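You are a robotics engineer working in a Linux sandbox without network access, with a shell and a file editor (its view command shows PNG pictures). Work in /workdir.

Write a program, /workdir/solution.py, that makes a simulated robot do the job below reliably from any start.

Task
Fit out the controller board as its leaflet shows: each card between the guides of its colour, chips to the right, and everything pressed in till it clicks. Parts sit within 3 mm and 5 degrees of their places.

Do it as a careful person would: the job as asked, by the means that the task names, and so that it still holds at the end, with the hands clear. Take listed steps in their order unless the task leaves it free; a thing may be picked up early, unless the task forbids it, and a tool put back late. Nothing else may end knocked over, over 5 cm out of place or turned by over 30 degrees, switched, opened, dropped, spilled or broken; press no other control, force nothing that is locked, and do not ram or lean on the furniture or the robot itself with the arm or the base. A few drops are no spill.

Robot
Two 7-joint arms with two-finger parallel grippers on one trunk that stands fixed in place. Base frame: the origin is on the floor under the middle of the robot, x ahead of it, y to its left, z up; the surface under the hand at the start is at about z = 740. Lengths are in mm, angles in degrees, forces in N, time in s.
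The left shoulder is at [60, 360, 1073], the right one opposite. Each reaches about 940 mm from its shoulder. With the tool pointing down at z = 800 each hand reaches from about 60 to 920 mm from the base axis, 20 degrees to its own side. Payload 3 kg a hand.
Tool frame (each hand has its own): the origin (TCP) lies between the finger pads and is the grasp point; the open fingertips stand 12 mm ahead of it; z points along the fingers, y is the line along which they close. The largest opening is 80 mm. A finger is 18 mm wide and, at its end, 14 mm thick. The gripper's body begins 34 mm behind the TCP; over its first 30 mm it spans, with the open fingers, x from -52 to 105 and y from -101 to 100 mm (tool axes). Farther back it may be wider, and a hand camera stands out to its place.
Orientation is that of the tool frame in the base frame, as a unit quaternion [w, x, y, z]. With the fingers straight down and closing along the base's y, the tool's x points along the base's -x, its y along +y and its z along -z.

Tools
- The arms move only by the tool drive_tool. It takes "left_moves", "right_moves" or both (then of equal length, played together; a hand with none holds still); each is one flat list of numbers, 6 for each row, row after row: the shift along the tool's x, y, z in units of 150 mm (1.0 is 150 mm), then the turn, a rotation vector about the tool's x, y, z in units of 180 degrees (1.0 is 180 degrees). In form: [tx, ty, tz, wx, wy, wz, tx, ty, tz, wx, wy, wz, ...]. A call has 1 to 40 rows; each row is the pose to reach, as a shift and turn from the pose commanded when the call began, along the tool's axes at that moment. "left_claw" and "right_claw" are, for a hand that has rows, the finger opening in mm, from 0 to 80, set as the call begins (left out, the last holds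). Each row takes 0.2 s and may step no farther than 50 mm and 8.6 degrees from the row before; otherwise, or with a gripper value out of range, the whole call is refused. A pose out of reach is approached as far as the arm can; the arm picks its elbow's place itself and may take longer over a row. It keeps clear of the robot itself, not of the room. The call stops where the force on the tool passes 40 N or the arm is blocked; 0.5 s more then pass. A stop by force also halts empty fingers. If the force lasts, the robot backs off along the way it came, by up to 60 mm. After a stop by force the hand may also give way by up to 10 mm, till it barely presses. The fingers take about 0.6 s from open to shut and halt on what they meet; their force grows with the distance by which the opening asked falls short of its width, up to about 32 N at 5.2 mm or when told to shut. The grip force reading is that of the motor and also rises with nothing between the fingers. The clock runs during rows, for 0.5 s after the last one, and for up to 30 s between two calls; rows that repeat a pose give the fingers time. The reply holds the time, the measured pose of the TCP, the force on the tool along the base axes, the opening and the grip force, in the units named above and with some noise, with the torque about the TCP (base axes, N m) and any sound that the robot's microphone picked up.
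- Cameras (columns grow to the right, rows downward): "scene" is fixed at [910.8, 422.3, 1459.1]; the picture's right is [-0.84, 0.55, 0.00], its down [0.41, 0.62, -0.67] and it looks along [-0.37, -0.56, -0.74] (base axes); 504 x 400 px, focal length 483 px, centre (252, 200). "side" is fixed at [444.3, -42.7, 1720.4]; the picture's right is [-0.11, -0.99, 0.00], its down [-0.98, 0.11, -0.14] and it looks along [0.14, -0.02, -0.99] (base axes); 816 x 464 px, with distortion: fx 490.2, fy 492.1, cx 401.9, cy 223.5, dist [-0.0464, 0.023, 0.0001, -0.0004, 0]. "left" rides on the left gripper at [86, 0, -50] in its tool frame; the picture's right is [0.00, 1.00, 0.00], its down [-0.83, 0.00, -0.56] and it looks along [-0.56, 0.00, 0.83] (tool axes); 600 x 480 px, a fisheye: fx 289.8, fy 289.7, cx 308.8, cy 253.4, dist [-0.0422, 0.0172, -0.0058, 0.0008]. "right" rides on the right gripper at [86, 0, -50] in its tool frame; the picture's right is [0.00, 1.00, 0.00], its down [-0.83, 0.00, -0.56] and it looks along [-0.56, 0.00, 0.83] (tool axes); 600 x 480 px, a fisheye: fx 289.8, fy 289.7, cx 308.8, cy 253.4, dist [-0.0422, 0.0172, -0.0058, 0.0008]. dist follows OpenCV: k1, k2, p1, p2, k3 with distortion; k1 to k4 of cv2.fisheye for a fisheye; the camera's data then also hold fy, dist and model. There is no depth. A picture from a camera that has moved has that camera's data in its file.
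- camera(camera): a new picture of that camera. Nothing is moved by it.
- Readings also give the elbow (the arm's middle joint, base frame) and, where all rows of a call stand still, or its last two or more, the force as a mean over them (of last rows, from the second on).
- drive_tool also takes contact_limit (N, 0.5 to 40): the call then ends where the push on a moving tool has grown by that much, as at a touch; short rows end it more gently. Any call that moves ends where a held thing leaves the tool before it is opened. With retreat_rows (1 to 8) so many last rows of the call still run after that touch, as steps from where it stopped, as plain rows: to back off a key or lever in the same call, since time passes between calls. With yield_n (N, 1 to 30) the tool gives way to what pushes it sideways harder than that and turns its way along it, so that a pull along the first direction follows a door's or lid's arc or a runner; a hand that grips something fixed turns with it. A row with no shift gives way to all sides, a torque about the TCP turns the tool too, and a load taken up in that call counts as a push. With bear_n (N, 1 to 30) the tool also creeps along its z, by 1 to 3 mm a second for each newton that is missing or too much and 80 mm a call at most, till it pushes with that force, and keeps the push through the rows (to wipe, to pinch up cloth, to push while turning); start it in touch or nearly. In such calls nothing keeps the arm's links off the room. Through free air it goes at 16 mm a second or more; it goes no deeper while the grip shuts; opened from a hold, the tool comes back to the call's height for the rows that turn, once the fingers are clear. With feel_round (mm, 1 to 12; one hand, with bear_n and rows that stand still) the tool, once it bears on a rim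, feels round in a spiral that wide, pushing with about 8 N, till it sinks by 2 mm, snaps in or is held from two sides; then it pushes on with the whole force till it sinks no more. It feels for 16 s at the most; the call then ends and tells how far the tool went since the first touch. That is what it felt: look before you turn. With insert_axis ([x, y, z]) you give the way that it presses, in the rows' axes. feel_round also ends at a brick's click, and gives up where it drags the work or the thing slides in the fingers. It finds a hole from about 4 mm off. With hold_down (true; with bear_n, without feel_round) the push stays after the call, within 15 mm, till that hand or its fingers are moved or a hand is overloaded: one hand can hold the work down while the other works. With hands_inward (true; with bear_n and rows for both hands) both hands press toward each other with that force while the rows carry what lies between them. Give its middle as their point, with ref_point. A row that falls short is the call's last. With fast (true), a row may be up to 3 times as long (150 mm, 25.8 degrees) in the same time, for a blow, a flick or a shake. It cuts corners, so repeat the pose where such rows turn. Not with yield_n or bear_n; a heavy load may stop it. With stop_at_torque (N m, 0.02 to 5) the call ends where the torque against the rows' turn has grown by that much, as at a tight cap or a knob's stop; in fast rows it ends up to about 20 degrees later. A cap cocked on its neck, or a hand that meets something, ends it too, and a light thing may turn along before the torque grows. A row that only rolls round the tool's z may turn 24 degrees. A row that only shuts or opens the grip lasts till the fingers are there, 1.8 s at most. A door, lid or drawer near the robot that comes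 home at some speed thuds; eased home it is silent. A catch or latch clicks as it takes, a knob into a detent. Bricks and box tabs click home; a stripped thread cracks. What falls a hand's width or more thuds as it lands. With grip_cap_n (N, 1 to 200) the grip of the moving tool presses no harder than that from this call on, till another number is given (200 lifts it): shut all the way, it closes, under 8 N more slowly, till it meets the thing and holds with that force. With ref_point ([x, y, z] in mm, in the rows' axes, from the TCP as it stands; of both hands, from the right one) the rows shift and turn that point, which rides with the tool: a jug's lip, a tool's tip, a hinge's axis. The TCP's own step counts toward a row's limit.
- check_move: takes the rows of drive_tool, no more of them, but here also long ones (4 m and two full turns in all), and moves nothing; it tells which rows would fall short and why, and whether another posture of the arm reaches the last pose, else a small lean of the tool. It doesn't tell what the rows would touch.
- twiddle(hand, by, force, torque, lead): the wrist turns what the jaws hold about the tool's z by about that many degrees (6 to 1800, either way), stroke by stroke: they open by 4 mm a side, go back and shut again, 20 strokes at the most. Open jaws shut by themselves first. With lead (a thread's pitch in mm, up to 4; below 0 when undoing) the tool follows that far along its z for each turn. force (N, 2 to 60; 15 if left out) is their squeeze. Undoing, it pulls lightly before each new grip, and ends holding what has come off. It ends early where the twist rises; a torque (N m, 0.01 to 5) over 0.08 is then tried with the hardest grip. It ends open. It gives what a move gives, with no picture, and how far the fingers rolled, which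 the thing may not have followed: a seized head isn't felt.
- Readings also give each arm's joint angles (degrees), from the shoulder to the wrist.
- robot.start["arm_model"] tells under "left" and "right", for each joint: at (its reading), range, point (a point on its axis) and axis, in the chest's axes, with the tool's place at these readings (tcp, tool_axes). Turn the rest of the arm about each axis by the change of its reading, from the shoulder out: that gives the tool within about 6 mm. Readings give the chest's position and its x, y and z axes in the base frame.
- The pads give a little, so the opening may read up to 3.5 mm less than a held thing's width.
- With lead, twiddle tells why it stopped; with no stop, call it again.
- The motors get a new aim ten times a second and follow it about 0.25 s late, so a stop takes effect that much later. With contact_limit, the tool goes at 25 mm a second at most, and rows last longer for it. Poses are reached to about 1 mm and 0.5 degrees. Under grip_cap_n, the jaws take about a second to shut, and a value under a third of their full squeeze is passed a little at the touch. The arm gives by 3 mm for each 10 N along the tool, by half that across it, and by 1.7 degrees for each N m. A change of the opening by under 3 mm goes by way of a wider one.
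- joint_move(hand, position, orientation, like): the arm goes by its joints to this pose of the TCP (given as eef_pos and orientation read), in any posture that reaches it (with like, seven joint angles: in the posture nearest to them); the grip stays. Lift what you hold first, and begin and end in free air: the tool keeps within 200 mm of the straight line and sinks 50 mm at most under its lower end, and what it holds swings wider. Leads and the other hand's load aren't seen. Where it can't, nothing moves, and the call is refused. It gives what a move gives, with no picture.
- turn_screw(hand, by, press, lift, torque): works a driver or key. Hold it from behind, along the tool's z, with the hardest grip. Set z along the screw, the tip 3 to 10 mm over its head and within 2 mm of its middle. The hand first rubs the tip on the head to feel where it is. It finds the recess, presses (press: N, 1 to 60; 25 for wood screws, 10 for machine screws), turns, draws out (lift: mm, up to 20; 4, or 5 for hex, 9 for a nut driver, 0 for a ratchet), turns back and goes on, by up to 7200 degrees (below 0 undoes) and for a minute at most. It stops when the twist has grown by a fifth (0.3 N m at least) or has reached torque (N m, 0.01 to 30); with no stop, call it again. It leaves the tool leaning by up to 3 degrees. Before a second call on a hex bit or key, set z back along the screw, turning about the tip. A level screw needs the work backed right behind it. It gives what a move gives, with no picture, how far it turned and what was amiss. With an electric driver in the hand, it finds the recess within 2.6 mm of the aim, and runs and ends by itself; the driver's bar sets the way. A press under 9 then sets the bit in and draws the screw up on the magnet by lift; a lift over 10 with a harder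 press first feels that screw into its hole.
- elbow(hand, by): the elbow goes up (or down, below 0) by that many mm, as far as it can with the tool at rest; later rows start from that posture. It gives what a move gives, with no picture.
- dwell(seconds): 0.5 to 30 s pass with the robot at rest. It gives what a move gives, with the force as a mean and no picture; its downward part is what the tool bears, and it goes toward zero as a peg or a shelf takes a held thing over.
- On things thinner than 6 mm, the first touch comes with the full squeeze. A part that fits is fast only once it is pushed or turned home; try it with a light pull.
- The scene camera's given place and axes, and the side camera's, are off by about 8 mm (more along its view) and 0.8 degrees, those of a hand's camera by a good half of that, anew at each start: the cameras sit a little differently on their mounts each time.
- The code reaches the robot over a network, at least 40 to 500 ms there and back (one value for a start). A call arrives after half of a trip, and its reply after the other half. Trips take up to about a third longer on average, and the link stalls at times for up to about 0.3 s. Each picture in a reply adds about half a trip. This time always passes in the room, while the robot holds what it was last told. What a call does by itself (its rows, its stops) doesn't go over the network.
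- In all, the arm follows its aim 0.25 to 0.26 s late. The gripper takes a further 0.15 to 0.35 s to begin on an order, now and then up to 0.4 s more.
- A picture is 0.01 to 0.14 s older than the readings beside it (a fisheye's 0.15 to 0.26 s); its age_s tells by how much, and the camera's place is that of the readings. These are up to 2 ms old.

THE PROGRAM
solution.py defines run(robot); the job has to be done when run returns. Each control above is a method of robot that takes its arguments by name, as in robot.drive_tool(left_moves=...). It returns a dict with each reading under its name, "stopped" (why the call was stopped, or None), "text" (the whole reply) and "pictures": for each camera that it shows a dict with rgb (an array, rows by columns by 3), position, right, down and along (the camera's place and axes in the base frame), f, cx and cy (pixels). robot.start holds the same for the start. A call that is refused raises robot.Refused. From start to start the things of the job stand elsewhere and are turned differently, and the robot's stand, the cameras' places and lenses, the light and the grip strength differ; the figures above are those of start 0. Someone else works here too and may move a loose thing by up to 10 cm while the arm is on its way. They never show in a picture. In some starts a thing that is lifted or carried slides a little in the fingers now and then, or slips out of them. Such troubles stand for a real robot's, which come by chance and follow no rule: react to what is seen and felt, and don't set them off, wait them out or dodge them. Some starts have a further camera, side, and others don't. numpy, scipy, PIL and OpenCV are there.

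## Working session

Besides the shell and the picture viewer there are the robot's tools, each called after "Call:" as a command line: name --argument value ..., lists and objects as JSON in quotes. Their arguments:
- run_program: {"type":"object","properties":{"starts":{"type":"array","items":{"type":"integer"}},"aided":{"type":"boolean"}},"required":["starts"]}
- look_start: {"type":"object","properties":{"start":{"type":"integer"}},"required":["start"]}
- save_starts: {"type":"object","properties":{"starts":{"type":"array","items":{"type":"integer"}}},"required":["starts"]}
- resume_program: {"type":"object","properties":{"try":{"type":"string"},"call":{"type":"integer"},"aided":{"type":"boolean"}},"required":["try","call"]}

Start 0 reads:
t: 0.0
left_eef_pos: [485.9, 177.6, 1025.2]
left_orientation: [0.0, 0.0, 1.0, 0.0]
left_wrist_force: [0.1, 0.6, -1.5]
left_torque: [-0.08, 0.0, -0.03]
left_grip_width: 80.0
left_grasp_force: 0.1
left_joint angles: [16.4, -11.2, 6.7, 138.4, 1.6, 52.7, 22.0]
left_elbow: [73.2, 343.2, 1397.6]
right_eef_pos: [623.5, -305.6, 1020.0]
right_orientation: [0.0, 0.0, 1.0, 0.0]
right_wrist_force: [-0.5, 0.9, -0.4]
right_torque: [0.0, 0.04, 0.02]
right_grip_width: 80.2
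right_grasp_force: 0.0
right_joint angles: [4.0, 6.1, 1.6, 118.7, -0.2, 55.2, 5.6]
right_elbow: [174.1, -348.0, 1375.3]
chest position: [-0.1, -0.1, 1073.1]
chest axes: [[1.0, 0.0004, 0.0], [-0.0004, 1.0, 0.0], [0.0, 0.0, 1.0]]
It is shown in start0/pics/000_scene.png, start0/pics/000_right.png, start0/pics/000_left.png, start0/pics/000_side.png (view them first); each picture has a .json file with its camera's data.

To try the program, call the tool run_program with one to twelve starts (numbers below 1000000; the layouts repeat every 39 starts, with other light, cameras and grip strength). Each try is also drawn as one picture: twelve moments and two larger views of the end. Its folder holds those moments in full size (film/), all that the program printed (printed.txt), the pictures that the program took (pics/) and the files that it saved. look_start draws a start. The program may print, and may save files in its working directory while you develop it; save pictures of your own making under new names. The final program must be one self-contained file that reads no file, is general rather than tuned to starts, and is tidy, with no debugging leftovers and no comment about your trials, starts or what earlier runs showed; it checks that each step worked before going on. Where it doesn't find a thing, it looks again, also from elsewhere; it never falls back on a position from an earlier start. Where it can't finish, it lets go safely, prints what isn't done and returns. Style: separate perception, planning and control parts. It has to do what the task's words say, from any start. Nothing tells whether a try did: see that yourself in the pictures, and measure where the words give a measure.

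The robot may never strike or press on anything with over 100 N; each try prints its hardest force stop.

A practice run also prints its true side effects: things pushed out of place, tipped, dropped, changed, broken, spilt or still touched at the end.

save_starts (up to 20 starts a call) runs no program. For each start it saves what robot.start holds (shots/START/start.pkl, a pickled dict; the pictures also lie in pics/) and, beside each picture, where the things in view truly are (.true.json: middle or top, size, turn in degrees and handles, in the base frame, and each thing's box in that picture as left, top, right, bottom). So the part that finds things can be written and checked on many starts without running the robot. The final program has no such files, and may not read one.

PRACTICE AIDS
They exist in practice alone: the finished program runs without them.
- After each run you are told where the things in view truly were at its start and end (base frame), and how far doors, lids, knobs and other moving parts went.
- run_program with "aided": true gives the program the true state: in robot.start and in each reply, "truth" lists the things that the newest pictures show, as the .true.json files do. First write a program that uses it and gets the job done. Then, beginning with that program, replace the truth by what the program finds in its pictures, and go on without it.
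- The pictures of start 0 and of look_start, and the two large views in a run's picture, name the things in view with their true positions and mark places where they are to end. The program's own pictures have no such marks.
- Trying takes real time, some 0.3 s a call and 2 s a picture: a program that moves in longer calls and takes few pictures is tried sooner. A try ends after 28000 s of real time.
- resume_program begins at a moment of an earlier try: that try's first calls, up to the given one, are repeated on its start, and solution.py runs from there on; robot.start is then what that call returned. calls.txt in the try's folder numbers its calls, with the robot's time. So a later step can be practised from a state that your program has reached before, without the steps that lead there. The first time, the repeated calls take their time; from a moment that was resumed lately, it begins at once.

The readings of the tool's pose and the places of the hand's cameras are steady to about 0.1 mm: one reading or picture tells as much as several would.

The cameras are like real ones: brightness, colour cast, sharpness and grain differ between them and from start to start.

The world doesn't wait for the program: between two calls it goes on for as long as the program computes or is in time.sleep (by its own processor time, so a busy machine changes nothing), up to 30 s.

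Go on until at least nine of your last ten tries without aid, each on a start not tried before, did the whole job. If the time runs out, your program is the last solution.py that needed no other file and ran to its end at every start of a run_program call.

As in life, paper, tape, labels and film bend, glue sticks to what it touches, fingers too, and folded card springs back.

```bash
cd /workdir; ls -laR . | head -50; cat start0/pics/*.json; nproc; free -g
```

```text
.:
total 16
drwxr-xr-x  4 agent agent 4096 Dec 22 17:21 .
drwxr-xr-x 22 root  root  4096 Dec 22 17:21 ..
drwxr-xr-x  2 agent agent 4096 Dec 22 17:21 pics
drwxr-xr-x  3 agent agent 4096 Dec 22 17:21 start0

./pics:
total 8
drwxr-xr-x 2 agent agent 4096 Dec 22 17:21 .
drwxr-xr-x 4 agent agent 4096 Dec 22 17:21 ..

./start0:
total 12
drwxr-xr-x 3 agent agent 4096 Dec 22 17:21 .
drwxr-xr-x 4 agent agent 4096 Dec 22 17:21 ..
drwxr-xr-x 2 agent agent 4096 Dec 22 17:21 pics

./start0/pics:
total 1444
drwxr-xr-x 2 agent agent   4096 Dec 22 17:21 .
drwxr-xr-x 3 agent agent   4096 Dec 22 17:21 ..
-rw-r--r-- 1 agent agent    270 Jan  1  1970 000_left.json
-rw-r--r-- 1 agent agent 342721 Jan  1  1970 000_left.png
-rw-r--r-- 1 agent agent    270 Jan  1  1970 000_right.json
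-rw-r--r-- 1 agent agent 347696 Jan  1  1970 000_right.png
-rw-r--r-- 1 agent agent    193 Jan  1  1970 000_scene.json
-rw-r--r-- 1 agent agent 300626 Jan  1  1970 000_scene.png
-rw-r--r-- 1 agent agent    275 Jan  1  1970 000_side.json
-rw-r--r-- 1 agent agent 457254 Jan  1  1970 000_side.png
{"position": [399.7, 178.4, 1075.1], "right": [0.0009, 1.0, 0.0013], "down": [0.8277, -0.0015, 0.5612], "along": [0.5612, 0.0005, -0.8277], "f": 289.8, "cx": 308.8, "cy": 253.4, "fy": 289.7, "dist": [-0.0422, 0.0172, -0.0058, 0.0008], "model": "fisheye", "age_s": 0.208}{"position": [537.7, -305.5, 1070.7], "right": [0.0006, 1.0, 0.0009], "down": [0.8274, -0.001, 0.5617], "along": [0.5617, 0.0003, -0.8274], "f": 289.8, "cx": 308.8, "cy": 253.4, "fy": 289.7, "dist": [-0.0422, 0.0172, -0.0058, 0.0008], "model": "fisheye", "age_s": 0.209}{"position": [910.8, 422.3, 1459.1], "right": [-0.8371, 0.547, 0.0], "down": [0.4062, 0.6216, -0.6697], "along": [-0.3664, -0.5606, -0.7426], "f": 483.3, "cx": 252.0, "cy": 200.0, "age_s": 0.1}{"position": [444.3, -42.7, 1720.4], "right": [-0.1107, -0.9939, 0.0], "down": [-0.9843, 0.1097, -0.1385], "along": [0.1377, -0.0153, -0.9904], "f": 490.2, "cx": 401.9, "cy": 223.5, "fy": 492.1, "dist": [-0.0464, 0.023, 0.0001, -0.0004, 0], "model": "radial", "age_s": 0.106}2
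               total        used        free      shared  buff/cache   available
Mem:               3           0           3           0           0           3
Swap:              0           0           0
```

View /workdir/start0/pics/000_scene.png

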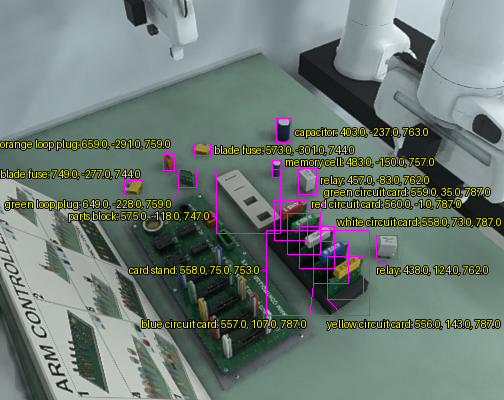

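View /workdir/start0/pics/000_right.png

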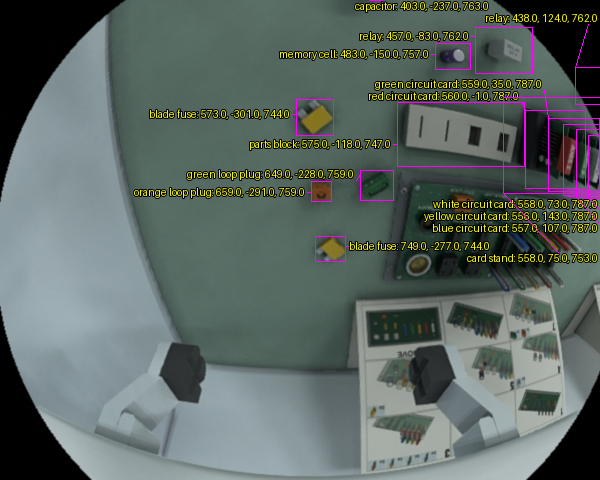

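View /workdir/start0/pics/000_left.png

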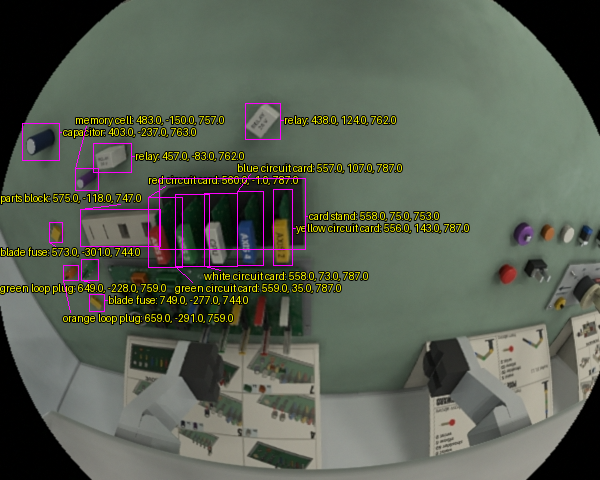

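View /workdir/start0/pics/000_side.png

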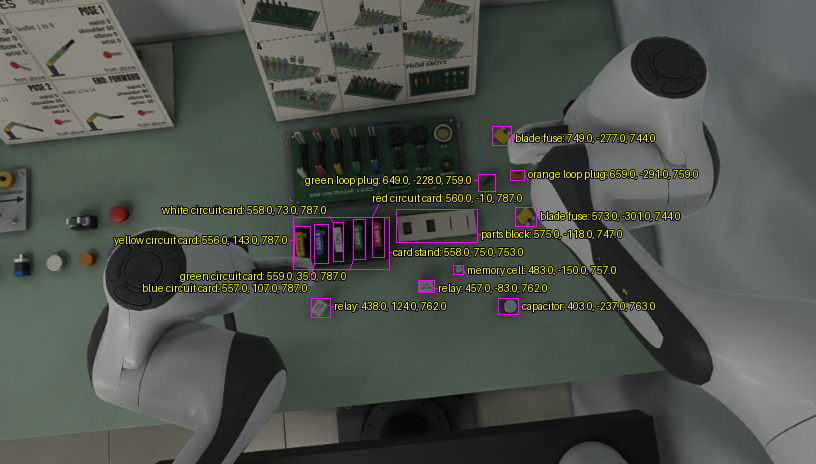

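Call:
save_starts --starts '[0,1,2,3,4,5,6,7,8,9,10,11,12,13,14,15,16,17,18,19]'

```text
shots/0: start.pkl, pics/000_scene.true.json, pics/000_right.true.json, pics/000_left.true.json, pics/000_side.true.json
shots/1: start.pkl, pics/000_scene.true.json, pics/000_right.true.json, pics/000_left.true.json, pics/000_side.true.json
shots/2: start.pkl, pics/000_scene.true.json, pics/000_right.true.json, pics/000_left.true.json, pics/000_side.true.json
shots/3: start.pkl, pics/000_scene.true.json, pics/000_right.true.json, pics/000_left.true.json, pics/000_side.true.json
shots/4: start.pkl, pics/000_scene.true.json, pics/000_right.true.json, pics/000_left.true.json, pics/000_side.true.json
shots/5: start.pkl, pics/000_scene.true.json, pics/000_right.true.json, pics/000_left.true.json, pics/000_side.true.json
shots/6: start.pkl, pics/000_scene.true.json, pics/000_right.true.json, pics/000_left.true.json, pics/000_side.true.json
shots/7: start.pkl, pics/000_scene.true.json, pics/000_right.true.json, pics/000_left.true.json, pics/000_side.true.json
shots/8: start.pkl, pics/000_scene.true.json, pics/000_right.true.json, pics/000_left.true.json, pics/000_side.true.json
shots/9: start.pkl, pics/000_scene.true.json, pics/000_right.true.json, pics/000_left.true.json, pics/000_side.true.json
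shots/10: start.pkl, pics/000_scene.true.json, pics/000_right.true.json, pics/000_left.true.json, pics/000_side.true.json
shots/11: start.pkl, pics/000_scene.true.json, pics/000_right.true.json, pics/000_left.true.json, pics/000_side.true.json
shots/12: start.pkl, pics/000_scene.true.json, pics/000_right.true.json, pics/000_left.true.json, pics/000_side.true.json
shots/13: start.pkl, pics/000_scene.true.json, pics/000_right.true.json, pics/000_left.true.json, pics/000_side.true.json
shots/14: start.pkl, pics/000_scene.true.json, pics/000_right.true.json, pics/000_left.true.json, pics/000_side.true.json
shots/15: start.pkl, pics/000_scene.true.json, pics/000_right.true.json, pics/000_left.true.json, pics/000_side.true.json
shots/16: start.pkl, pics/000_scene.true.json, pics/000_right.true.json, pics/000_left.true.json, pics/000_side.true.json
shots/17: start.pkl, pics/000_scene.true.json, pics/000_right.true.json, pics/000_left.true.json, pics/000_side.true.json
shots/18: start.pkl, pics/000_scene.true.json, pics/000_right.true.json, pics/000_left.true.json, pics/000_side.true.json
shots/19: start.pkl, pics/000_scene.true.json, pics/000_right.true.json, pics/000_left.true.json, pics/000_side.true.json
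```

```bash
cd /workdir; ls -R shots | head -40; python3 -c "import cv2, scipy, numpy, sys; print(cv2.__version__, scipy.__version__, numpy.__version__, sys.version)"; pip list 2>/dev/null
```

```text
shots:
0
1
10
11
12
13
14
15
16
17
18
19
2
3
4
5
6
7
8
9

shots/0:
pics
start.pkl

shots/0/pics:
000_left.json
000_left.png
000_left.true.json
000_right.json
000_right.png
000_right.true.json
000_scene.json
000_scene.png
000_scene.true.json
000_side.json
000_side.png
000_side.true.json

4.12.0 1.16.1 2.3.5 3.13.15 (main, Aug  5 2026, 12:25:43) [GCC 15.3.0]
```

Call:
save_starts --starts '[20,21,22,23,24,25,26,27,28,29,30,31,32,33,34,35,36,37,38]'

```text
shots/20: start.pkl, pics/000_scene.true.json, pics/000_right.true.json, pics/000_left.true.json, pics/000_side.true.json
shots/21: start.pkl, pics/000_scene.true.json, pics/000_right.true.json, pics/000_left.true.json, pics/000_side.true.json
shots/22: start.pkl, pics/000_scene.true.json, pics/000_right.true.json, pics/000_left.true.json, pics/000_side.true.json
shots/23: start.pkl, pics/000_scene.true.json, pics/000_right.true.json, pics/000_left.true.json, pics/000_side.true.json
shots/24: start.pkl, pics/000_scene.true.json, pics/000_right.true.json, pics/000_left.true.json, pics/000_side.true.json
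shots/25: start.pkl, pics/000_scene.true.json, pics/000_right.true.json, pics/000_left.true.json, pics/000_side.true.json
shots/26: start.pkl, pics/000_scene.true.json, pics/000_right.true.json, pics/000_left.true.json, pics/000_side.true.json
shots/27: start.pkl, pics/000_scene.true.json, pics/000_right.true.json, pics/000_left.true.json, pics/000_side.true.json
shots/28: start.pkl, pics/000_scene.true.json, pics/000_right.true.json, pics/000_left.true.json, pics/000_side.true.json
shots/29: start.pkl, pics/000_scene.true.json, pics/000_right.true.json, pics/000_left.true.json, pics/000_side.true.json
shots/30: start.pkl, pics/000_scene.true.json, pics/000_right.true.json, pics/000_left.true.json, pics/000_side.true.json
shots/31: start.pkl, pics/000_scene.true.json, pics/000_right.true.json, pics/000_left.true.json, pics/000_side.true.json
shots/32: start.pkl, pics/000_scene.true.json, pics/000_right.true.json, pics/000_left.true.json, pics/000_side.true.json
shots/33: start.pkl, pics/000_scene.true.json, pics/000_right.true.json, pics/000_left.true.json, pics/000_side.true.json
shots/34: start.pkl, pics/000_scene.true.json, pics/000_right.true.json, pics/000_left.true.json, pics/000_side.true.json
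shots/35: start.pkl, pics/000_scene.true.json, pics/000_right.true.json, pics/000_left.true.json, pics/000_side.true.json
shots/36: start.pkl, pics/000_scene.true.json, pics/000_right.true.json, pics/000_left.true.json, pics/000_side.true.json
shots/37: start.pkl, pics/000_scene.true.json, pics/000_right.true.json, pics/000_left.true.json, pics/000_side.true.json
shots/38: start.pkl, pics/000_scene.true.json, pics/000_right.true.json, pics/000_left.true.json, pics/000_side.true.json
```

```bash
cd /workdir; mkdir -p v; cat > mont.py <<'E'
import cv2, numpy as np, sys
def mont(files, cols, out, scale=1.0, labels=None):
    ims=[cv2.imread(f) if isinstance(f,str) else f for f in files]
    ims=[cv2.resize(i,None,fx=scale,fy=scale,interpolation=cv2.INTER_CUBIC if scale>1 else cv2.INTER_AREA) if scale!=1 else i.copy() for i in ims]
    h=max(i.shape[0] for i in ims); w=max(i.shape[1] for i in ims)
    rows=(len(ims)+cols-1)//cols
    M=np.zeros((rows*h,cols*w,3),np.uint8)
    for k,i in enumerate(ims):
        if labels: cv2.putText(i,str(labels[k]),(3,15),0,0.5,(0,255,255),1)
        M[k//cols*h:k//cols*h+i.shape[0],k%cols*w:k%cols*w+i.shape[1]]=i
    cv2.imwrite(out,M)
E
python3 -c "
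from mont import *
import os
mont([f'shots/{i}/pics/000_scene.png' for i in range(12)],4,'v/a.png',1,list(range(12)))
print([i for i in range(39) if not os.path.exists(f'shots/{i}/pics/000_side.png')])
import json
for i in range(39):
    T={}
    for c in ['scene','left','right','side']:
        f=f'shots/{i}/pics/000_{c}.true.json'
        if os.path.exists(f):
            for t in json.load(open(f))['things']: T[(t['name'],tuple(t['centre']))]=t
    if i<6:
      print(i)
      for k,t in sorted(T.items()): print('   ',t['name'],t['centre'],t['size'],t['yaw'],t['tilt'],t['foot_top_z'])
"
```

```text
[]
0
    blade fuse [573.0, -301.0, 744.0] [9.0, 29.0, 30.0] 40.0 90 [740.0, 749.0]
    blade fuse [749.0, -277.0, 744.0] [9.0, 29.0, 30.0] 133.0 90 [740.0, 749.0]
    blue circuit card [557.0, 107.0, 787.0] [16.0, 70.0, 84.0] -89.0 3 [745.0, 829.0]
    capacitor [403.0, -237.0, 763.0] [30.0, 30.0, 46.0] 34.0 0 [740.0, 786.0]
    card stand [558.0, 75.0, 753.0] [180.0, 82.0, 27.0] -89.0 0 [740.0, 767.0]
    green circuit card [559.0, 35.0, 787.0] [16.0, 70.0, 84.0] -89.0 3 [745.0, 829.0]
    green loop plug [649.0, -228.0, 759.0] [33.0, 14.0, 38.0] -56.0 0 [740.0, 778.0]
    memory cell [483.0, -150.0, 757.0] [17.0, 17.0, 34.0] 23.0 0 [740.0, 774.0]
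    orange loop plug [659.0, -291.0, 759.0] [21.0, 14.0, 38.0] -84.0 0 [740.0, 778.0]
    parts block [575.0, -118.0, 747.0] [157.0, 50.0, 15.0] -90.0 0 [740.0, 755.0]
    red circuit card [560.0, -1.0, 787.0] [16.0, 70.0, 84.0] -89.0 3 [745.0, 829.0]
    relay [438.0, 124.0, 762.0] [21.0, 28.0, 44.0] 49.0 0 [740.0, 784.0]
    relay [457.0, -83.0, 762.0] [21.0, 28.0, 44.0] -4.0 0 [740.0, 784.0]
    white circuit card [558.0, 73.0, 787.0] [13.0, 70.0, 84.0] -89.0 3 [745.0, 829.0]
    yellow circuit card [556.0, 143.0, 787.0] [16.0, 70.0, 84.0] -89.0 3 [745.0, 829.0]
1
    blade fuse [627.0, -421.0, 744.0] [9.0, 29.0, 30.0] -140.0 90 [740.0, 749.0]
    blade fuse [654.0, -319.0, 744.0] [9.0, 29.0, 30.0] 83.0 90 [740.0, 749.0]
    blue circuit card [585.0, 177.0, 787.0] [16.0, 70.0, 84.0] -108.0 3 [745.0, 829.0]
    capacitor [503.0, -199.0, 763.0] [30.0, 30.0, 46.0] -60.0 0 [740.0, 786.0]
    card stand [574.0, 146.0, 753.0] [180.0, 82.0, 27.0] -108.0 0 [740.0, 767.0]
    green circuit card [562.0, 108.0, 787.0] [16.0, 70.0, 84.0] -108.0 3 [745.0, 829.0]
    green loop plug [453.0, -18.0, 759.0] [33.0, 14.0, 38.0] 31.0 0 [740.0, 778.0]
    memory cell [717.0, -242.0, 757.0] [17.0, 17.0, 34.0] -164.0 0 [740.0, 774.0]
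    orange loop plug [599.0, -236.0, 759.0] [21.0, 14.0, 38.0] 25.0 0 [740.0, 778.0]
    parts block [575.0, -118.0, 747.0] [157.0, 50.0, 15.0] -90.0 0 [740.0, 755.0]
    red circuit card [551.0, 74.0, 787.0] [16.0, 70.0, 84.0] -108.0 3 [745.0, 829.0]
    relay [558.0, 12.0, 762.0] [21.0, 28.0, 44.0] 93.0 0 [740.0, 784.0]
    relay [740.0, -292.0, 762.0] [21.0, 28.0, 44.0] -79.0 0 [740.0, 784.0]
    white circuit card [574.0, 144.0, 787.0] [13.0, 70.0, 84.0] -108.0 3 [745.0, 829.0]
    yellow circuit card [596.0, 211.0, 787.0] [16.0, 70.0, 84.0] -108.0 3 [745.0, 829.0]
2
    blade fuse [524.0, -153.0, 744.0] [9.0, 29.0, 30.0] 82.0 90 [740.0, 749.0]
    blade fuse [619.0, -101.0, 744.0] [9.0, 29.0, 30.0] -88.0 90 [740.0, 749.0]
    blue circuit card [555.0, 132.0, 787.0] [16.0, 70.0, 84.0] -90.0 3 [745.0, 829.0]
    capacitor [760.0, -249.0, 763.0] [30.0, 30.0, 46.0] -154.0 0 [740.0, 786.0]
    card stand [555.0, 100.0, 753.0] [180.0, 82.0, 27.0] -90.0 0 [740.0, 767.0]
    green circuit card [555.0, 60.0, 787.0] [16.0, 70.0, 84.0] -90.0 3 [745.0, 829.0]
    green loop plug [585.0, -367.0, 759.0] [33.0, 14.0, 38.0] -104.0 0 [740.0, 778.0]
    memory cell [676.0, -252.0, 757.0] [17.0, 17.0, 34.0] -7.0 0 [740.0, 774.0]
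    orange loop plug [630.0, -239.0, 759.0] [21.0, 14.0, 38.0] 50.0 0 [740.0, 778.0]
    parts block [575.0, -118.0, 747.0] [157.0, 50.0, 15.0] -90.0 0 [740.0, 755.0]
    red circuit card [555.0, 24.0, 787.0] [16.0, 70.0, 84.0] -90.0 3 [745.0, 829.0]
    relay [452.0, -50.0, 762.0] [21.0, 28.0, 44.0] 14.0 0 [740.0, 784.0]
    relay [521.0, -87.0, 762.0] [21.0, 28.0, 44.0] 44.0 0 [740.0, 784.0]
    white circuit card [555.0, 98.0, 787.0] [13.0, 70.0, 84.0] -90.0 3 [745.0, 829.0]
    yellow circuit card [555.0, 168.0, 787.0] [16.0, 70.0, 84.0] -90.0 3 [745.0, 829.0]
3
    blade fuse [702.0, -265.0, 744.0] [9.0, 29.0, 30.0] -179.0 90 [740.0, 749.0]
    blade fuse [856.0, -265.0, 744.0] [9.0, 29.0, 30.0] -83.0 90 [740.0, 749.0]
    blue circuit card [564.0, 111.0, 787.0] [16.0, 70.0, 84.0] -96.0 3 [745.0, 829.0]
    capacitor [459.0, -82.0, 763.0] [30.0, 30.0, 46.0] 109.0 0 [740.0, 786.0]
    card stand [560.0, 79.0, 753.0] [180.0, 82.0, 27.0] -96.0 0 [740.0, 767.0]
    controller leaflet [939.0, -10.0, 873.0] [420.0, 193.0, 265.0] -90.0 0 [740.0, 1005.0]
    green circuit card [556.0, 40.0, 787.0] [16.0, 70.0, 84.0] -96.0 3 [745.0, 829.0]
    green loop plug [387.0, -134.0, 759.0] [33.0, 14.0, 38.0] 67.0 0 [740.0, 778.0]
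    memory cell [763.0, -286.0, 757.0] [17.0, 17.0, 34.0] -98.0 0 [740.0, 774.0]
    orange loop plug [811.0, -332.0, 759.0] [21.0, 14.0, 38.0] 80.0 0 [740.0, 778.0]
    parts block [575.0, -118.0, 747.0] [157.0, 50.0, 15.0] -90.0 0 [740.0, 755.0]
    red circuit card [552.0, 4.0, 787.0] [16.0, 70.0, 84.0] -96.0 3 [745.0, 829.0]
    relay [507.0, -291.0, 762.0] [21.0, 28.0, 44.0] 150.0 0 [740.0, 784.0]
    relay [773.0, -211.0, 750.0] [21.0, 28.0, 44.0] -22.0 90 [740.0, 761.0]
    white circuit card [560.0, 77.0, 787.0] [13.0, 70.0, 84.0] -96.0 3 [745.0, 829.0]
    yellow circuit card [567.0, 147.0, 787.0] [16.0, 70.0, 84.0] -96.0 3 [745.0, 829.0]
4
    blade fuse [462.0, 159.0, 744.0] [9.0, 29.0, 30.0] 89.0 90 [740.0, 749.0]
    blade fuse [468.0, 25.0, 744.0] [9.0, 29.0, 30.0] 77.0 90 [740.0, 749.0]
    blue circuit card [575.0, 148.0, 787.0] [16.0, 70.0, 84.0] -90.0 3 [745.0, 829.0]
    capacitor [489.0, -32.0, 763.0] [30.0, 30.0, 46.0] 75.0 0 [740.0, 786.0]
    card stand [575.0, 115.0, 753.0] [180.0, 82.0, 27.0] -90.0 0 [740.0, 767.0]
    green circuit card [575.0, 76.0, 787.0] [16.0, 70.0, 84.0] -90.0 3 [745.0, 829.0]
    green loop plug [929.0, -228.0, 759.0] [33.0, 14.0, 38.0] 12.0 0 [740.0, 778.0]
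    memory cell [429.0, -92.0, 757.0] [17.0, 17.0, 34.0] 79.0 0 [740.0, 774.0]
    orange loop plug [508.0, -269.0, 759.0] [21.0, 14.0, 38.0] -150.0 0 [740.0, 778.0]
    parts block [575.0, -118.0, 747.0] [157.0, 50.0, 15.0] -90.0 0 [740.0, 755.0]
    red circuit card [575.0, 40.0, 787.0] [16.0, 70.0, 84.0] -90.0 3 [745.0, 829.0]
    relay [626.0, -362.0, 762.0] [21.0, 28.0, 44.0] -157.0 0 [740.0, 784.0]
    relay [749.0, -339.0, 762.0] [21.0, 28.0, 44.0] -87.0 0 [740.0, 784.0]
    white circuit card [575.0, 113.0, 787.0] [13.0, 70.0, 84.0] -90.0 3 [745.0, 829.0]
    yellow circuit card [575.0, 184.0, 787.0] [16.0, 70.0, 84.0] -90.0 3 [745.0, 829.0]
5
    blade fuse [500.0, -183.0, 744.0] [9.0, 29.0, 30.0] -85.0 90 [740.0, 749.0]
    blade fuse [667.0, -249.0, 747.0] [9.0, 29.0, 30.0] 91.0 90 [743.0, 752.0]
    blue circuit card [575.0, 98.0, 787.0] [16.0, 70.0, 84.0] -90.0 3 [745.0, 829.0]
    capacitor [787.0, -311.0, 763.0] [30.0, 30.0, 46.0] 142.0 0 [740.0, 786.0]
    card stand [575.0, 65.0, 753.0] [180.0, 82.0, 27.0] -90.0 0 [740.0, 767.0]
    green circuit card [575.0, 26.0, 787.0] [16.0, 70.0, 84.0] -90.0 3 [745.0, 829.0]
    green loop plug [635.0, -432.0, 759.0] [33.0, 14.0, 38.0] 134.0 0 [740.0, 778.0]
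    memory cell [589.0, -404.0, 757.0] [17.0, 17.0, 34.0] 79.0 0 [740.0, 774.0]
    orange loop plug [455.0, -87.0, 759.0] [21.0, 14.0, 38.0] 54.0 0 [740.0, 778.0]
    parts block [575.0, -168.0, 747.0] [157.0, 50.0, 15.0] -90.0 0 [740.0, 755.0]
    red circuit card [575.0, -10.0, 787.0] [16.0, 70.0, 84.0] -90.0 3 [745.0, 829.0]
    relay [466.0, -281.0, 762.0] [21.0, 28.0, 44.0] -49.0 0 [740.0, 784.0]
    relay [637.0, 275.0, 762.0] [21.0, 28.0, 44.0] -71.0 0 [740.0, 784.0]
    white circuit card [575.0, 63.0, 787.0] [13.0, 70.0, 84.0] -90.0 3 [745.0, 829.0]
    yellow circuit card [575.0, 134.0, 787.0] [16.0, 70.0, 84.0] -90.0 3 [745.0, 829.0]
```

View /workdir/v/a.png

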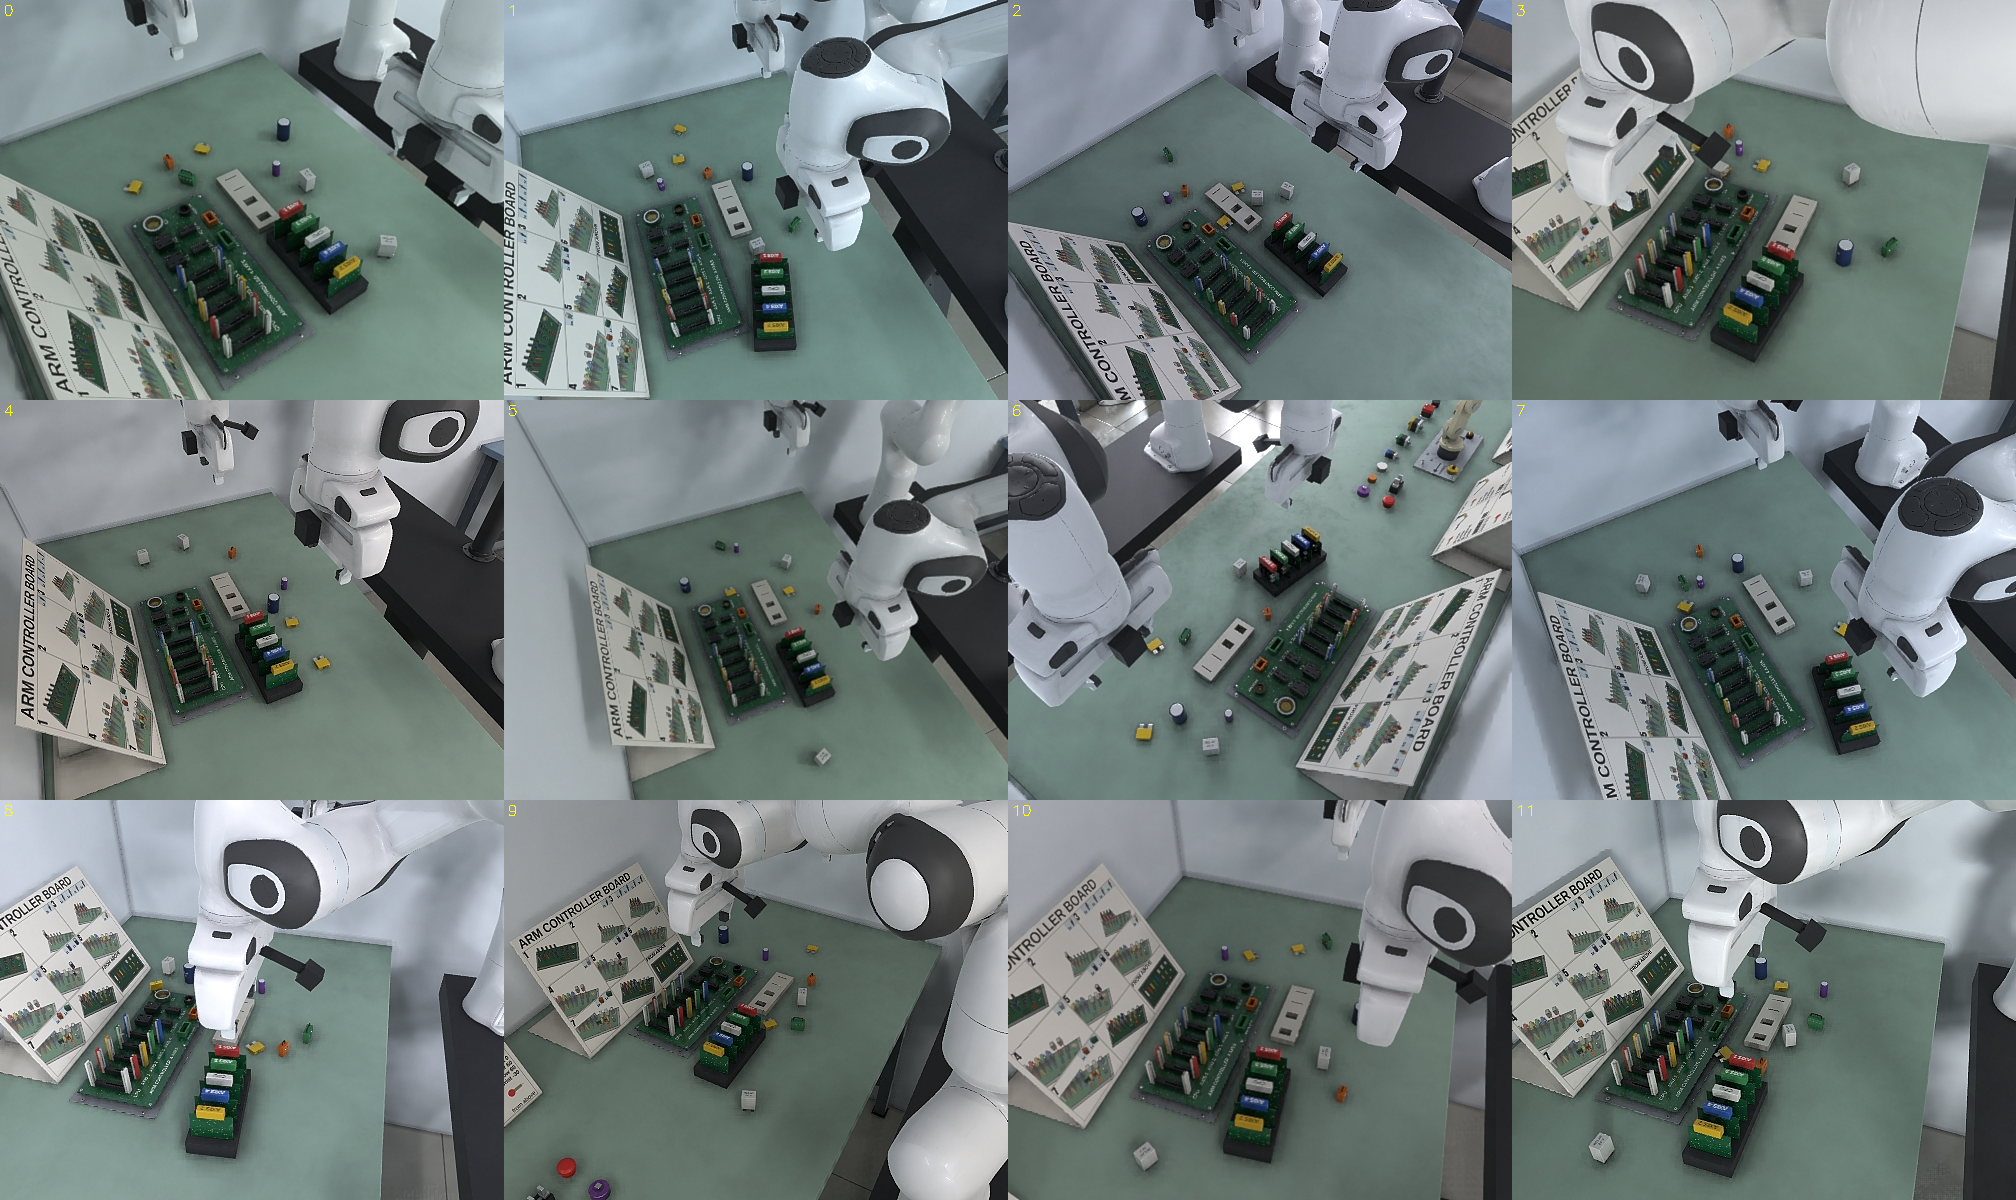

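```bash
cd /workdir; cat > truth.py <<'E'
import json, os
def truth(i):
    T={}
    for c in ['scene','left','right','side']:
        f=f'shots/{i}/pics/000_{c}.true.json'
        if os.path.exists(f):
            for t in json.load(open(f))['things']: T[(t['name'],tuple(t['centre']))]=t
    return [T[k] for k in sorted(T)]
E
python3 -c "
from truth import *
import collections, pickle
D=collections.defaultdict(list)
for i in range(39):
    for t in truth(i): D[t['name']].append((i,t))
for n,L in D.items():
    print(n,len(L), set(tuple(t['size']) for i,t in L))
    if n in('card stand','parts block','controller leaflet'):
        print('  ',[(i,*map(int,t['centre'][:2]),int(t['yaw'])) for i,t in L])
    elif 'card' in n:
        print('  ',set((t['tilt'],tuple(t['foot_top_z'])) for i,t in L))
    else:
        xs=[t['centre'][0] for i,t in L]; ys=[t['centre'][1] for i,t in L]
        print('  x',min(xs),max(xs),'y',min(ys),max(ys))
        c=collections.defaultdict(list)
        for i,t in L: c[(t['tilt'],tuple(t['foot_top_z']))].append(i)
        for k,v in c.items(): print('     ',k,v if len(v)<20 else len(v))
print(set(k for n,L in D.items() for i,t in L for k in t))
for i in range(0,39,3):
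    s=pickle.load(open(f'shots/{i}/start.pkl','rb')); print(i,s['left_eef_pos'],s['left_orientation'],s['right_eef_pos'],s['right_orientation'],s['chest position'],s['chest axes'][0], s['pictures']['right']['f'],s['pictures']['right']['cx'],s['pictures']['right']['rgb'].shape, s['pictures']['side']['position'])
"
```

```text
blade fuse 78 {(9.0, 29.0, 30.0)}
  x 398.0 875.0 y -436.0 159.0
      (90, (740.0, 749.0)) 67
      (90, (743.0, 752.0)) [5]
      (87, (739.0, 753.0)) [7]
      (11, (742.0, 773.0)) [8]
      (93, (740.0, 753.0)) [11]
      (112, (740.0, 760.0)) [12]
      (108, (740.0, 758.0)) [12]
      (81, (738.0, 752.0)) [21]
      (84, (739.0, 753.0)) [22]
      (90, (740.0, 754.0)) [26]
      (88, (740.0, 752.0)) [28]
      (87, (740.0, 752.0)) [29]
blue circuit card 39 {(16.0, 70.0, 84.0)}
   {(3, (745.0, 829.0))}
capacitor 39 {(30.0, 30.0, 46.0)}
  x 367.0 938.0 y -483.0 -32.0
      (0, (740.0, 786.0)) 39
card stand 39 {(180.0, 82.0, 27.0)}
   [(0, 558, 75, -89), (1, 574, 146, -108), (2, 555, 100, -90), (3, 560, 79, -96), (4, 575, 115, -90), (5, 575, 65, -90), (6, 565, 163, -103), (7, 563, 171, -106), (8, 576, 81, -83), (9, 554, 120, -90), (10, 567, 78, -84), (11, 556, 148, -89), (12, 528, 134, -97), (13, 625, 15, -90), (14, 518, 32, -90), (15, 625, 65, -90), (16, 563, 170, -95), (17, 636, 89, -90), (18, 577, 123, -95), (19, 621, 135, -94), (20, 558, 130, -100), (21, 554, 38, -90), (22, 675, 125, -88), (23, 567, 126, -91), (24, 523, -14, -76), (25, 555, 154, -93), (26, 545, 148, -112), (27, 605, 92, -90), (28, 656, 46, -90), (29, 571, 145, -89), (30, 620, 9, -86), (31, 508, 99, -95), (32, 629, 81, -92), (33, 574, 33, -93), (34, 540, 126, -86), (35, 627, 135, -74), (36, 625, 115, -90), (37, 558, 112, -78), (38, 635, 110, -89)]
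green circuit card 39 {(16.0, 70.0, 84.0)}
   {(3, (745.0, 829.0))}
green loop plug 39 {(33.0, 14.0, 38.0)}
  x 387.0 929.0 y -432.0 -2.0
      (0, (740.0, 778.0)) 39
memory cell 39 {(17.0, 17.0, 34.0)}
  x 429.0 866.0 y -437.0 -6.0
      (0, (740.0, 774.0)) 39
orange loop plug 39 {(21.0, 14.0, 38.0)}
  x 420.0 907.0 y -405.0 15.0
      (0, (740.0, 778.0)) 39
parts block 39 {(157.0, 50.0, 15.0)}
   [(0, 575, -118, -90), (1, 575, -118, -90), (2, 575, -118, -90), (3, 575, -118, -90), (4, 575, -118, -90), (5, 575, -168, -90), (6, 575, -118, -90), (7, 575, -119, -90), (8, 625, -168, -90), (9, 575, -118, -90), (10, 575, -168, -90), (11, 575, -118, -90), (12, 575, -118, -90), (13, 625, -218, -90), (14, 575, -168, -90), (15, 625, -169, -90), (16, 575, -119, -90), (17, 675, -118, -90), (18, 575, -168, -90), (19, 625, -119, -90), (20, 575, -118, -90), (21, 575, -218, -90), (22, 675, -119, -90), (23, 575, -118, -90), (24, 575, -218, -90), (25, 575, -118, -90), (26, 575, -118, -90), (27, 675, -118, -90), (28, 675, -169, -90), (29, 575, -118, -90), (30, 625, -218, -90), (31, 575, -118, -90), (32, 625, -218, -90), (33, 575, -169, -90), (34, 575, -118, -90), (35, 675, -119, -90), (36, 625, -118, -90), (37, 575, -119, -90), (38, 675, -118, -90)]
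red circuit card 39 {(16.0, 70.0, 84.0)}
   {(3, (745.0, 829.0))}
relay 78 {(21.0, 28.0, 44.0)}
  x 415.0 877.0 y -425.0 275.0
      (0, (740.0, 784.0)) 76
      (90, (740.0, 761.0)) [3, 15]
white circuit card 39 {(13.0, 70.0, 84.0)}
   {(3, (745.0, 829.0))}
yellow circuit card 39 {(16.0, 70.0, 84.0)}
   {(3, (745.0, 829.0))}
controller leaflet 7 {(420.0, 193.0, 265.0)}
   [(3, 939, -10, -90), (6, 925, -23, -88), (9, 920, 71, -90), (14, 925, -93, -89), (16, 935, 48, -92), (23, 937, 26, -89), (25, 924, 54, -90)]
force sensor 8 {(36.0, 36.0, 24.0)}
  x 585.0 685.0 y 425.0 525.0
      (0, (740.0, 764.0)) [13, 20, 22, 24, 28, 30, 31, 32]
stop button 1 {(34.0, 34.0, 24.0)}
  x 665.0 665.0 y 420.0 420.0
      (0, (740.0, 764.0)) [21]
{'size', 'name', 'box', 'foot_top_z', 'centre', 'yaw', 'tilt'}
0 [485.9, 177.6, 1025.2] [0.0, 0.0, 1.0, 0.0] [623.5, -305.6, 1020.0] [0.0, 0.0, 1.0, 0.0] [-0.1, -0.1, 1073.1] [1.0, 0.0004, 0.0] 289.8 308.8 (480, 600, 3) [ 444.3  -42.7 1720.4]
3 [669.3, 168.4, 1094.4] [0.0, 0.0, 1.0, 0.0] [449.4, -305.4, 1083.8] [0.0, 0.0, 1.0, 0.0] [-0.2, -0.0, 1072.9] [1.0, 0.0004, 0.0] 289.8 308.8 (480, 600, 3) [ 693.1 1124.6 2035.2]
6 [574.6, 154.9, 1012.4] [0.0, -0.001, 1.0, 0.0] [592.4, -330.0, 1082.5] [0.0, -0.001, 1.0, 0.0] [0.0, -0.1, 1073.1] [1.0, 0.0004, 0.0] 289.8 308.8 (480, 600, 3) [-159.4 1491.2 2143.4]
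9 [580.2, 134.6, 1081.9] [0.0, 0.0, 1.0, 0.0] [544.3, -387.8, 1034.3] [0.0, 0.0, 1.0, 0.0] [-0.1, -0.1, 1073.0] [1.0, 0.0004, 0.0] 289.8 308.8 (480, 600, 3) [-223.2 1531.6 2127.7]
12 [478.8, 78.8, 1049.4] [0.0, 0.0, 1.0, 0.0] [601.0, -322.1, 1103.9] [0.0, 0.0, 1.0, 0.0] [-0.0, -0.0, 1073.1] [1.0, 0.0004, 0.0] 289.8 308.8 (480, 600, 3) [ 129.8  612.  1156.8]
15 [535.4, 141.4, 1082.8] [0.0, 0.0, 1.0, 0.0] [511.9, -384.6, 1089.0] [0.0, 0.0, 1.0, 0.0] [0.0, 0.1, 1072.9] [1.0, 0.0, 0.0] 289.8 308.8 (480, 600, 3) [ 314.6  -55.3 1734.2]
18 [554.0, 106.7, 1068.8] [0.0, 0.0, 1.0, 0.0] [504.9, -315.5, 1040.7] [0.0, 0.0, 1.0, 0.0] [-0.2, -0.2, 1073.2] [1.0, 0.0004, 0.0] 289.8 308.8 (480, 600, 3) [ 842.1  573.5 1504.7]
21 [607.9, 147.5, 1088.8] [0.0, 0.0, 1.0, 0.0] [543.4, -398.1, 1083.5] [0.0, 0.0, 1.0, 0.0] [-0.1, -0.0, 1073.0] [1.0, 0.0004, 0.0] 289.8 308.8 (480, 600, 3) [ 370.6    8.9 1730.1]
24 [519.9, 103.2, 1030.5] [0.0, 0.0, 1.0, 0.0] [496.1, -349.1, 1007.0] [0.0, 0.0, 1.0, 0.0] [-0.0, -0.0, 1073.1] [1.0, 0.0004, 0.0] 289.8 308.8 (480, 600, 3) [ 279.6    2.4 1724.5]
27 [683.6, 149.4, 1086.3] [0.0, 0.0, 1.0, 0.0] [479.4, -252.1, 1043.3] [0.0, 0.0, 1.0, 0.0] [-0.1, -0.1, 1073.1] [1.0, 0.0004, 0.0] 289.8 308.8 (480, 600, 3) [ 799.5  612.8 1427.2]
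30 [568.3, 174.1, 1056.7] [0.0, 0.0, 1.0, 0.0] [440.4, -286.1, 1022.8] [0.0, 0.0, 1.0, 0.0] [-0.1, 0.2, 1073.0] [1.0, 0.0004, 0.0] 289.8 308.8 (480, 600, 3) [ 470.5   34.5 1741.8]
33 [598.0, 108.4, 1114.0] [0.0, 0.0, 1.0, 0.0] [464.9, -355.4, 1069.1] [0.0, 0.0, 1.0, 0.0] [0.1, -0.0, 1073.1] [1.0, 0.0, 0.0] 289.8 308.8 (480, 600, 3) [  16.2 1151.5 1770. ]
36 [579.6, 175.8, 1103.6] [0.0, 0.0, 1.0, 0.0] [512.8, -269.5, 1098.2] [0.0, -0.001, 1.0, 0.0] [-0.1, -0.1, 1072.8] [1.0, 0.0004, 0.0] 289.8 308.8 (480, 600, 3) [ 104.4  716.1 1620.9]
```

Call:
look_start --start 3

```text
t: 0.0
left_eef_pos: [669.3, 168.4, 1094.4]
left_orientation: [0.0, 0.0, 1.0, 0.0]
left_wrist_force: [-0.2, 0.2, -0.1]
left_torque: [0.0, -0.05, 0.0]
left_grip_width: 80.0
left_grasp_force: 0.1
left_joint angles: [13.0, 15.1, 5.0, 95.1, -1.4, 69.8, 18.4]
left_elbow: [216.0, 314.8, 1357.2]
right_eef_pos: [449.4, -305.4, 1083.8]
right_orientation: [0.0, 0.0, 1.0, 0.0]
right_wrist_force: [-0.6, 0.3, -0.1]
right_torque: [0.01, 0.0, 0.0]
right_grip_width: 79.8
right_grasp_force: 0.0
right_joint angles: [2.8, -27.9, 4.7, 144.7, 2.5, 63.1, 5.9]
right_elbow: [-16.4, -357.2, 1391.1]
chest position: [-0.2, -0.0, 1072.9]
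chest axes: [[1.0, 0.0004, 0.0], [-0.0004, 1.0, 0.0], [0.0, 0.0, 1.0]]
pictures: runs/003_start3/pics/000_scene.png, runs/003_start3/pics/000_right.png, runs/003_start3/pics/000_left.png, runs/003_start3/pics/000_side.png
```

View /workdir/runs/003_start3/pics/000_left.png

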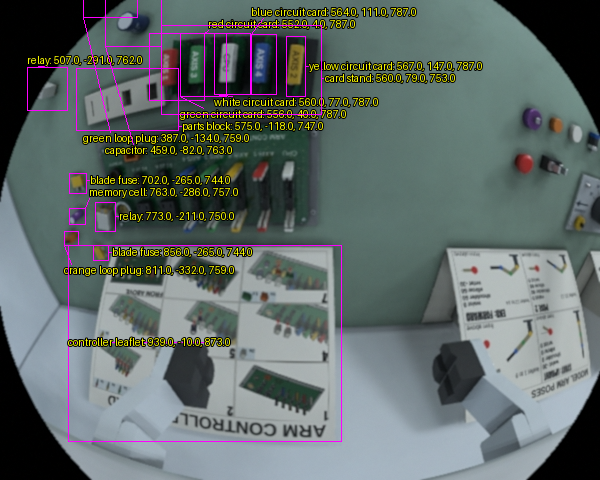

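```bash
cd /workdir; cat > lib0.py <<'E'
import numpy as np, time, pickle
from scipy.spatial.transform import Rotation as Rot
def quat2R(q): return Rot.from_quat([q[1],q[2],q[3],q[0]]).as_matrix()
def R2quat(R):
    q=Rot.from_matrix(R).as_quat(); return [q[3],q[0],q[1],q[2]]
DOWN=np.diag([-1.,1,-1])
def Rz(a): return Rot.from_euler('z',a,degrees=True).as_matrix()
def Ry(a): return Rot.from_euler('y',a,degrees=True).as_matrix()
def Rx(a): return Rot.from_euler('x',a,degrees=True).as_matrix()
class Arm:
    def __init__(s,robot,name):
        s.r=robot; s.n=name; st=robot.start
        s.p=np.array(st[name+'_eef_pos'],float); s.R=quat2R(st[name+'_orientation']); s.last=st
    def go(s,p,R=None,step=40,ang=7.5,hold=0,claw=None,**kw):
        p=np.array(p,float); R=s.R if R is None else R
        d=s.R.T@(p-s.p); w=Rot.from_matrix(s.R.T@R).as_rotvec(degrees=True)
        n=max(1,int(np.ceil(max(np.linalg.norm(d)/step,np.linalg.norm(w)/ang))))
        rows=[]
        for k in list(range(1,n+1))+[n]*hold: rows+=list(d*k/n/150)+list(w*k/n/180)
        a={s.n+'_moves':[float(x) for x in rows]}
        if claw is not None: a[s.n+'_claw']=claw
        r=s.r.drive_tool(**a,**kw); s.last=r
        s.p,s.R=p,R
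        mp=np.array(r[s.n+'_eef_pos']); mR=quat2R(r[s.n+'_orientation'])
        print(s.n,'go',p.round(1),'->',mp,'err',(mp-p).round(1),Rot.from_matrix(mR@R.T).as_rotvec(degrees=True).round(2),'F',r[s.n+'_wrist_force'],'w',r[s.n+'_grip_width'],'t',r['t'],r['stopped'],list(r['pictures']))
        if r['stopped']: s.p,s.R=mp,mR
        return r
    def shot(s,name):
        r=s.r.camera(camera=s.n); pic=r['pictures'][s.n]
        pic=dict(pic); pic['tcp']=r.get(s.n+'_eef_pos'); pic['quat']=r.get(s.n+'_orientation'); pic['width']=r.get(s.n+'_grip_width')
        pickle.dump(pic,open(name+'.pkl','wb')); return pic
E
cat > solution.py <<'E'
import sys; sys.path.insert(0,'/workdir')
from lib0 import *
def run(robot):
    L=Arm(robot,'left'); A=Arm(robot,'right')
    r=L.go([500,400,1050]); print(r['text']); print(r.keys())
    # camera looks along the leaflet
    def cam_at(c,pitch,yaw=0):
        R=Rz(yaw)@Ry(pitch)@DOWN
        return np.array(c,float)-R@np.array([86,0,-50.]),R
    k=0
    for y in (-130,0,130):
      for x,z in((740,1075),(690,985)):
        p,R=cam_at([x,y,z],-15)
        A.go(p,R,hold=1); A.shot(f'leaf{k}'); k+=1
    r=robot.camera(camera='right'); print(r['text'])
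    A.go([600,100,1000],DOWN)
    k=0
    for y in (100,0,-100):
        p,R=cam_at([640,y,925],15)
        A.go(p,R,hold=1); A.shot(f'board{k}'); k+=1
E
```

```text
(no output)
```

```bash
cd /workdir; cat > solution.py <<'E'
import sys; sys.path.insert(0,'/workdir')
from lib0 import *
def cam_at(c,pitch,yaw=0):
    R=Rz(yaw)@Ry(pitch)@DOWN
    return np.array(c,float)-R@np.array([86,0,-50.]),R
def run(robot):
    L=Arm(robot,'left'); A=Arm(robot,'right')
    r=L.go([500,450,1090]); print(r['text']); print(r.keys())
    k=0
    for x,z,ys in((815,1005,(-150,-10,130)),(780,935,(130,-10,-150)),(745,870,(-150,-10,130))):
      for y in ys:
        p,R=cam_at([x,y,z],-30)
        if k==0: A.go([700,-150,1050],R)
        A.go(p,R,hold=1); A.shot(f'leaf{k}'); k+=1
    r=robot.camera(camera='right'); print(r['text'])
    A.go([700,100,1000],DOWN)
    k=0
    for y in (100,0,-100):
        p,R=cam_at([680,y,905],20)
        A.go(p,R,hold=1); A.shot(f'board{k}'); k+=1
E
```

```text
(no output)
```

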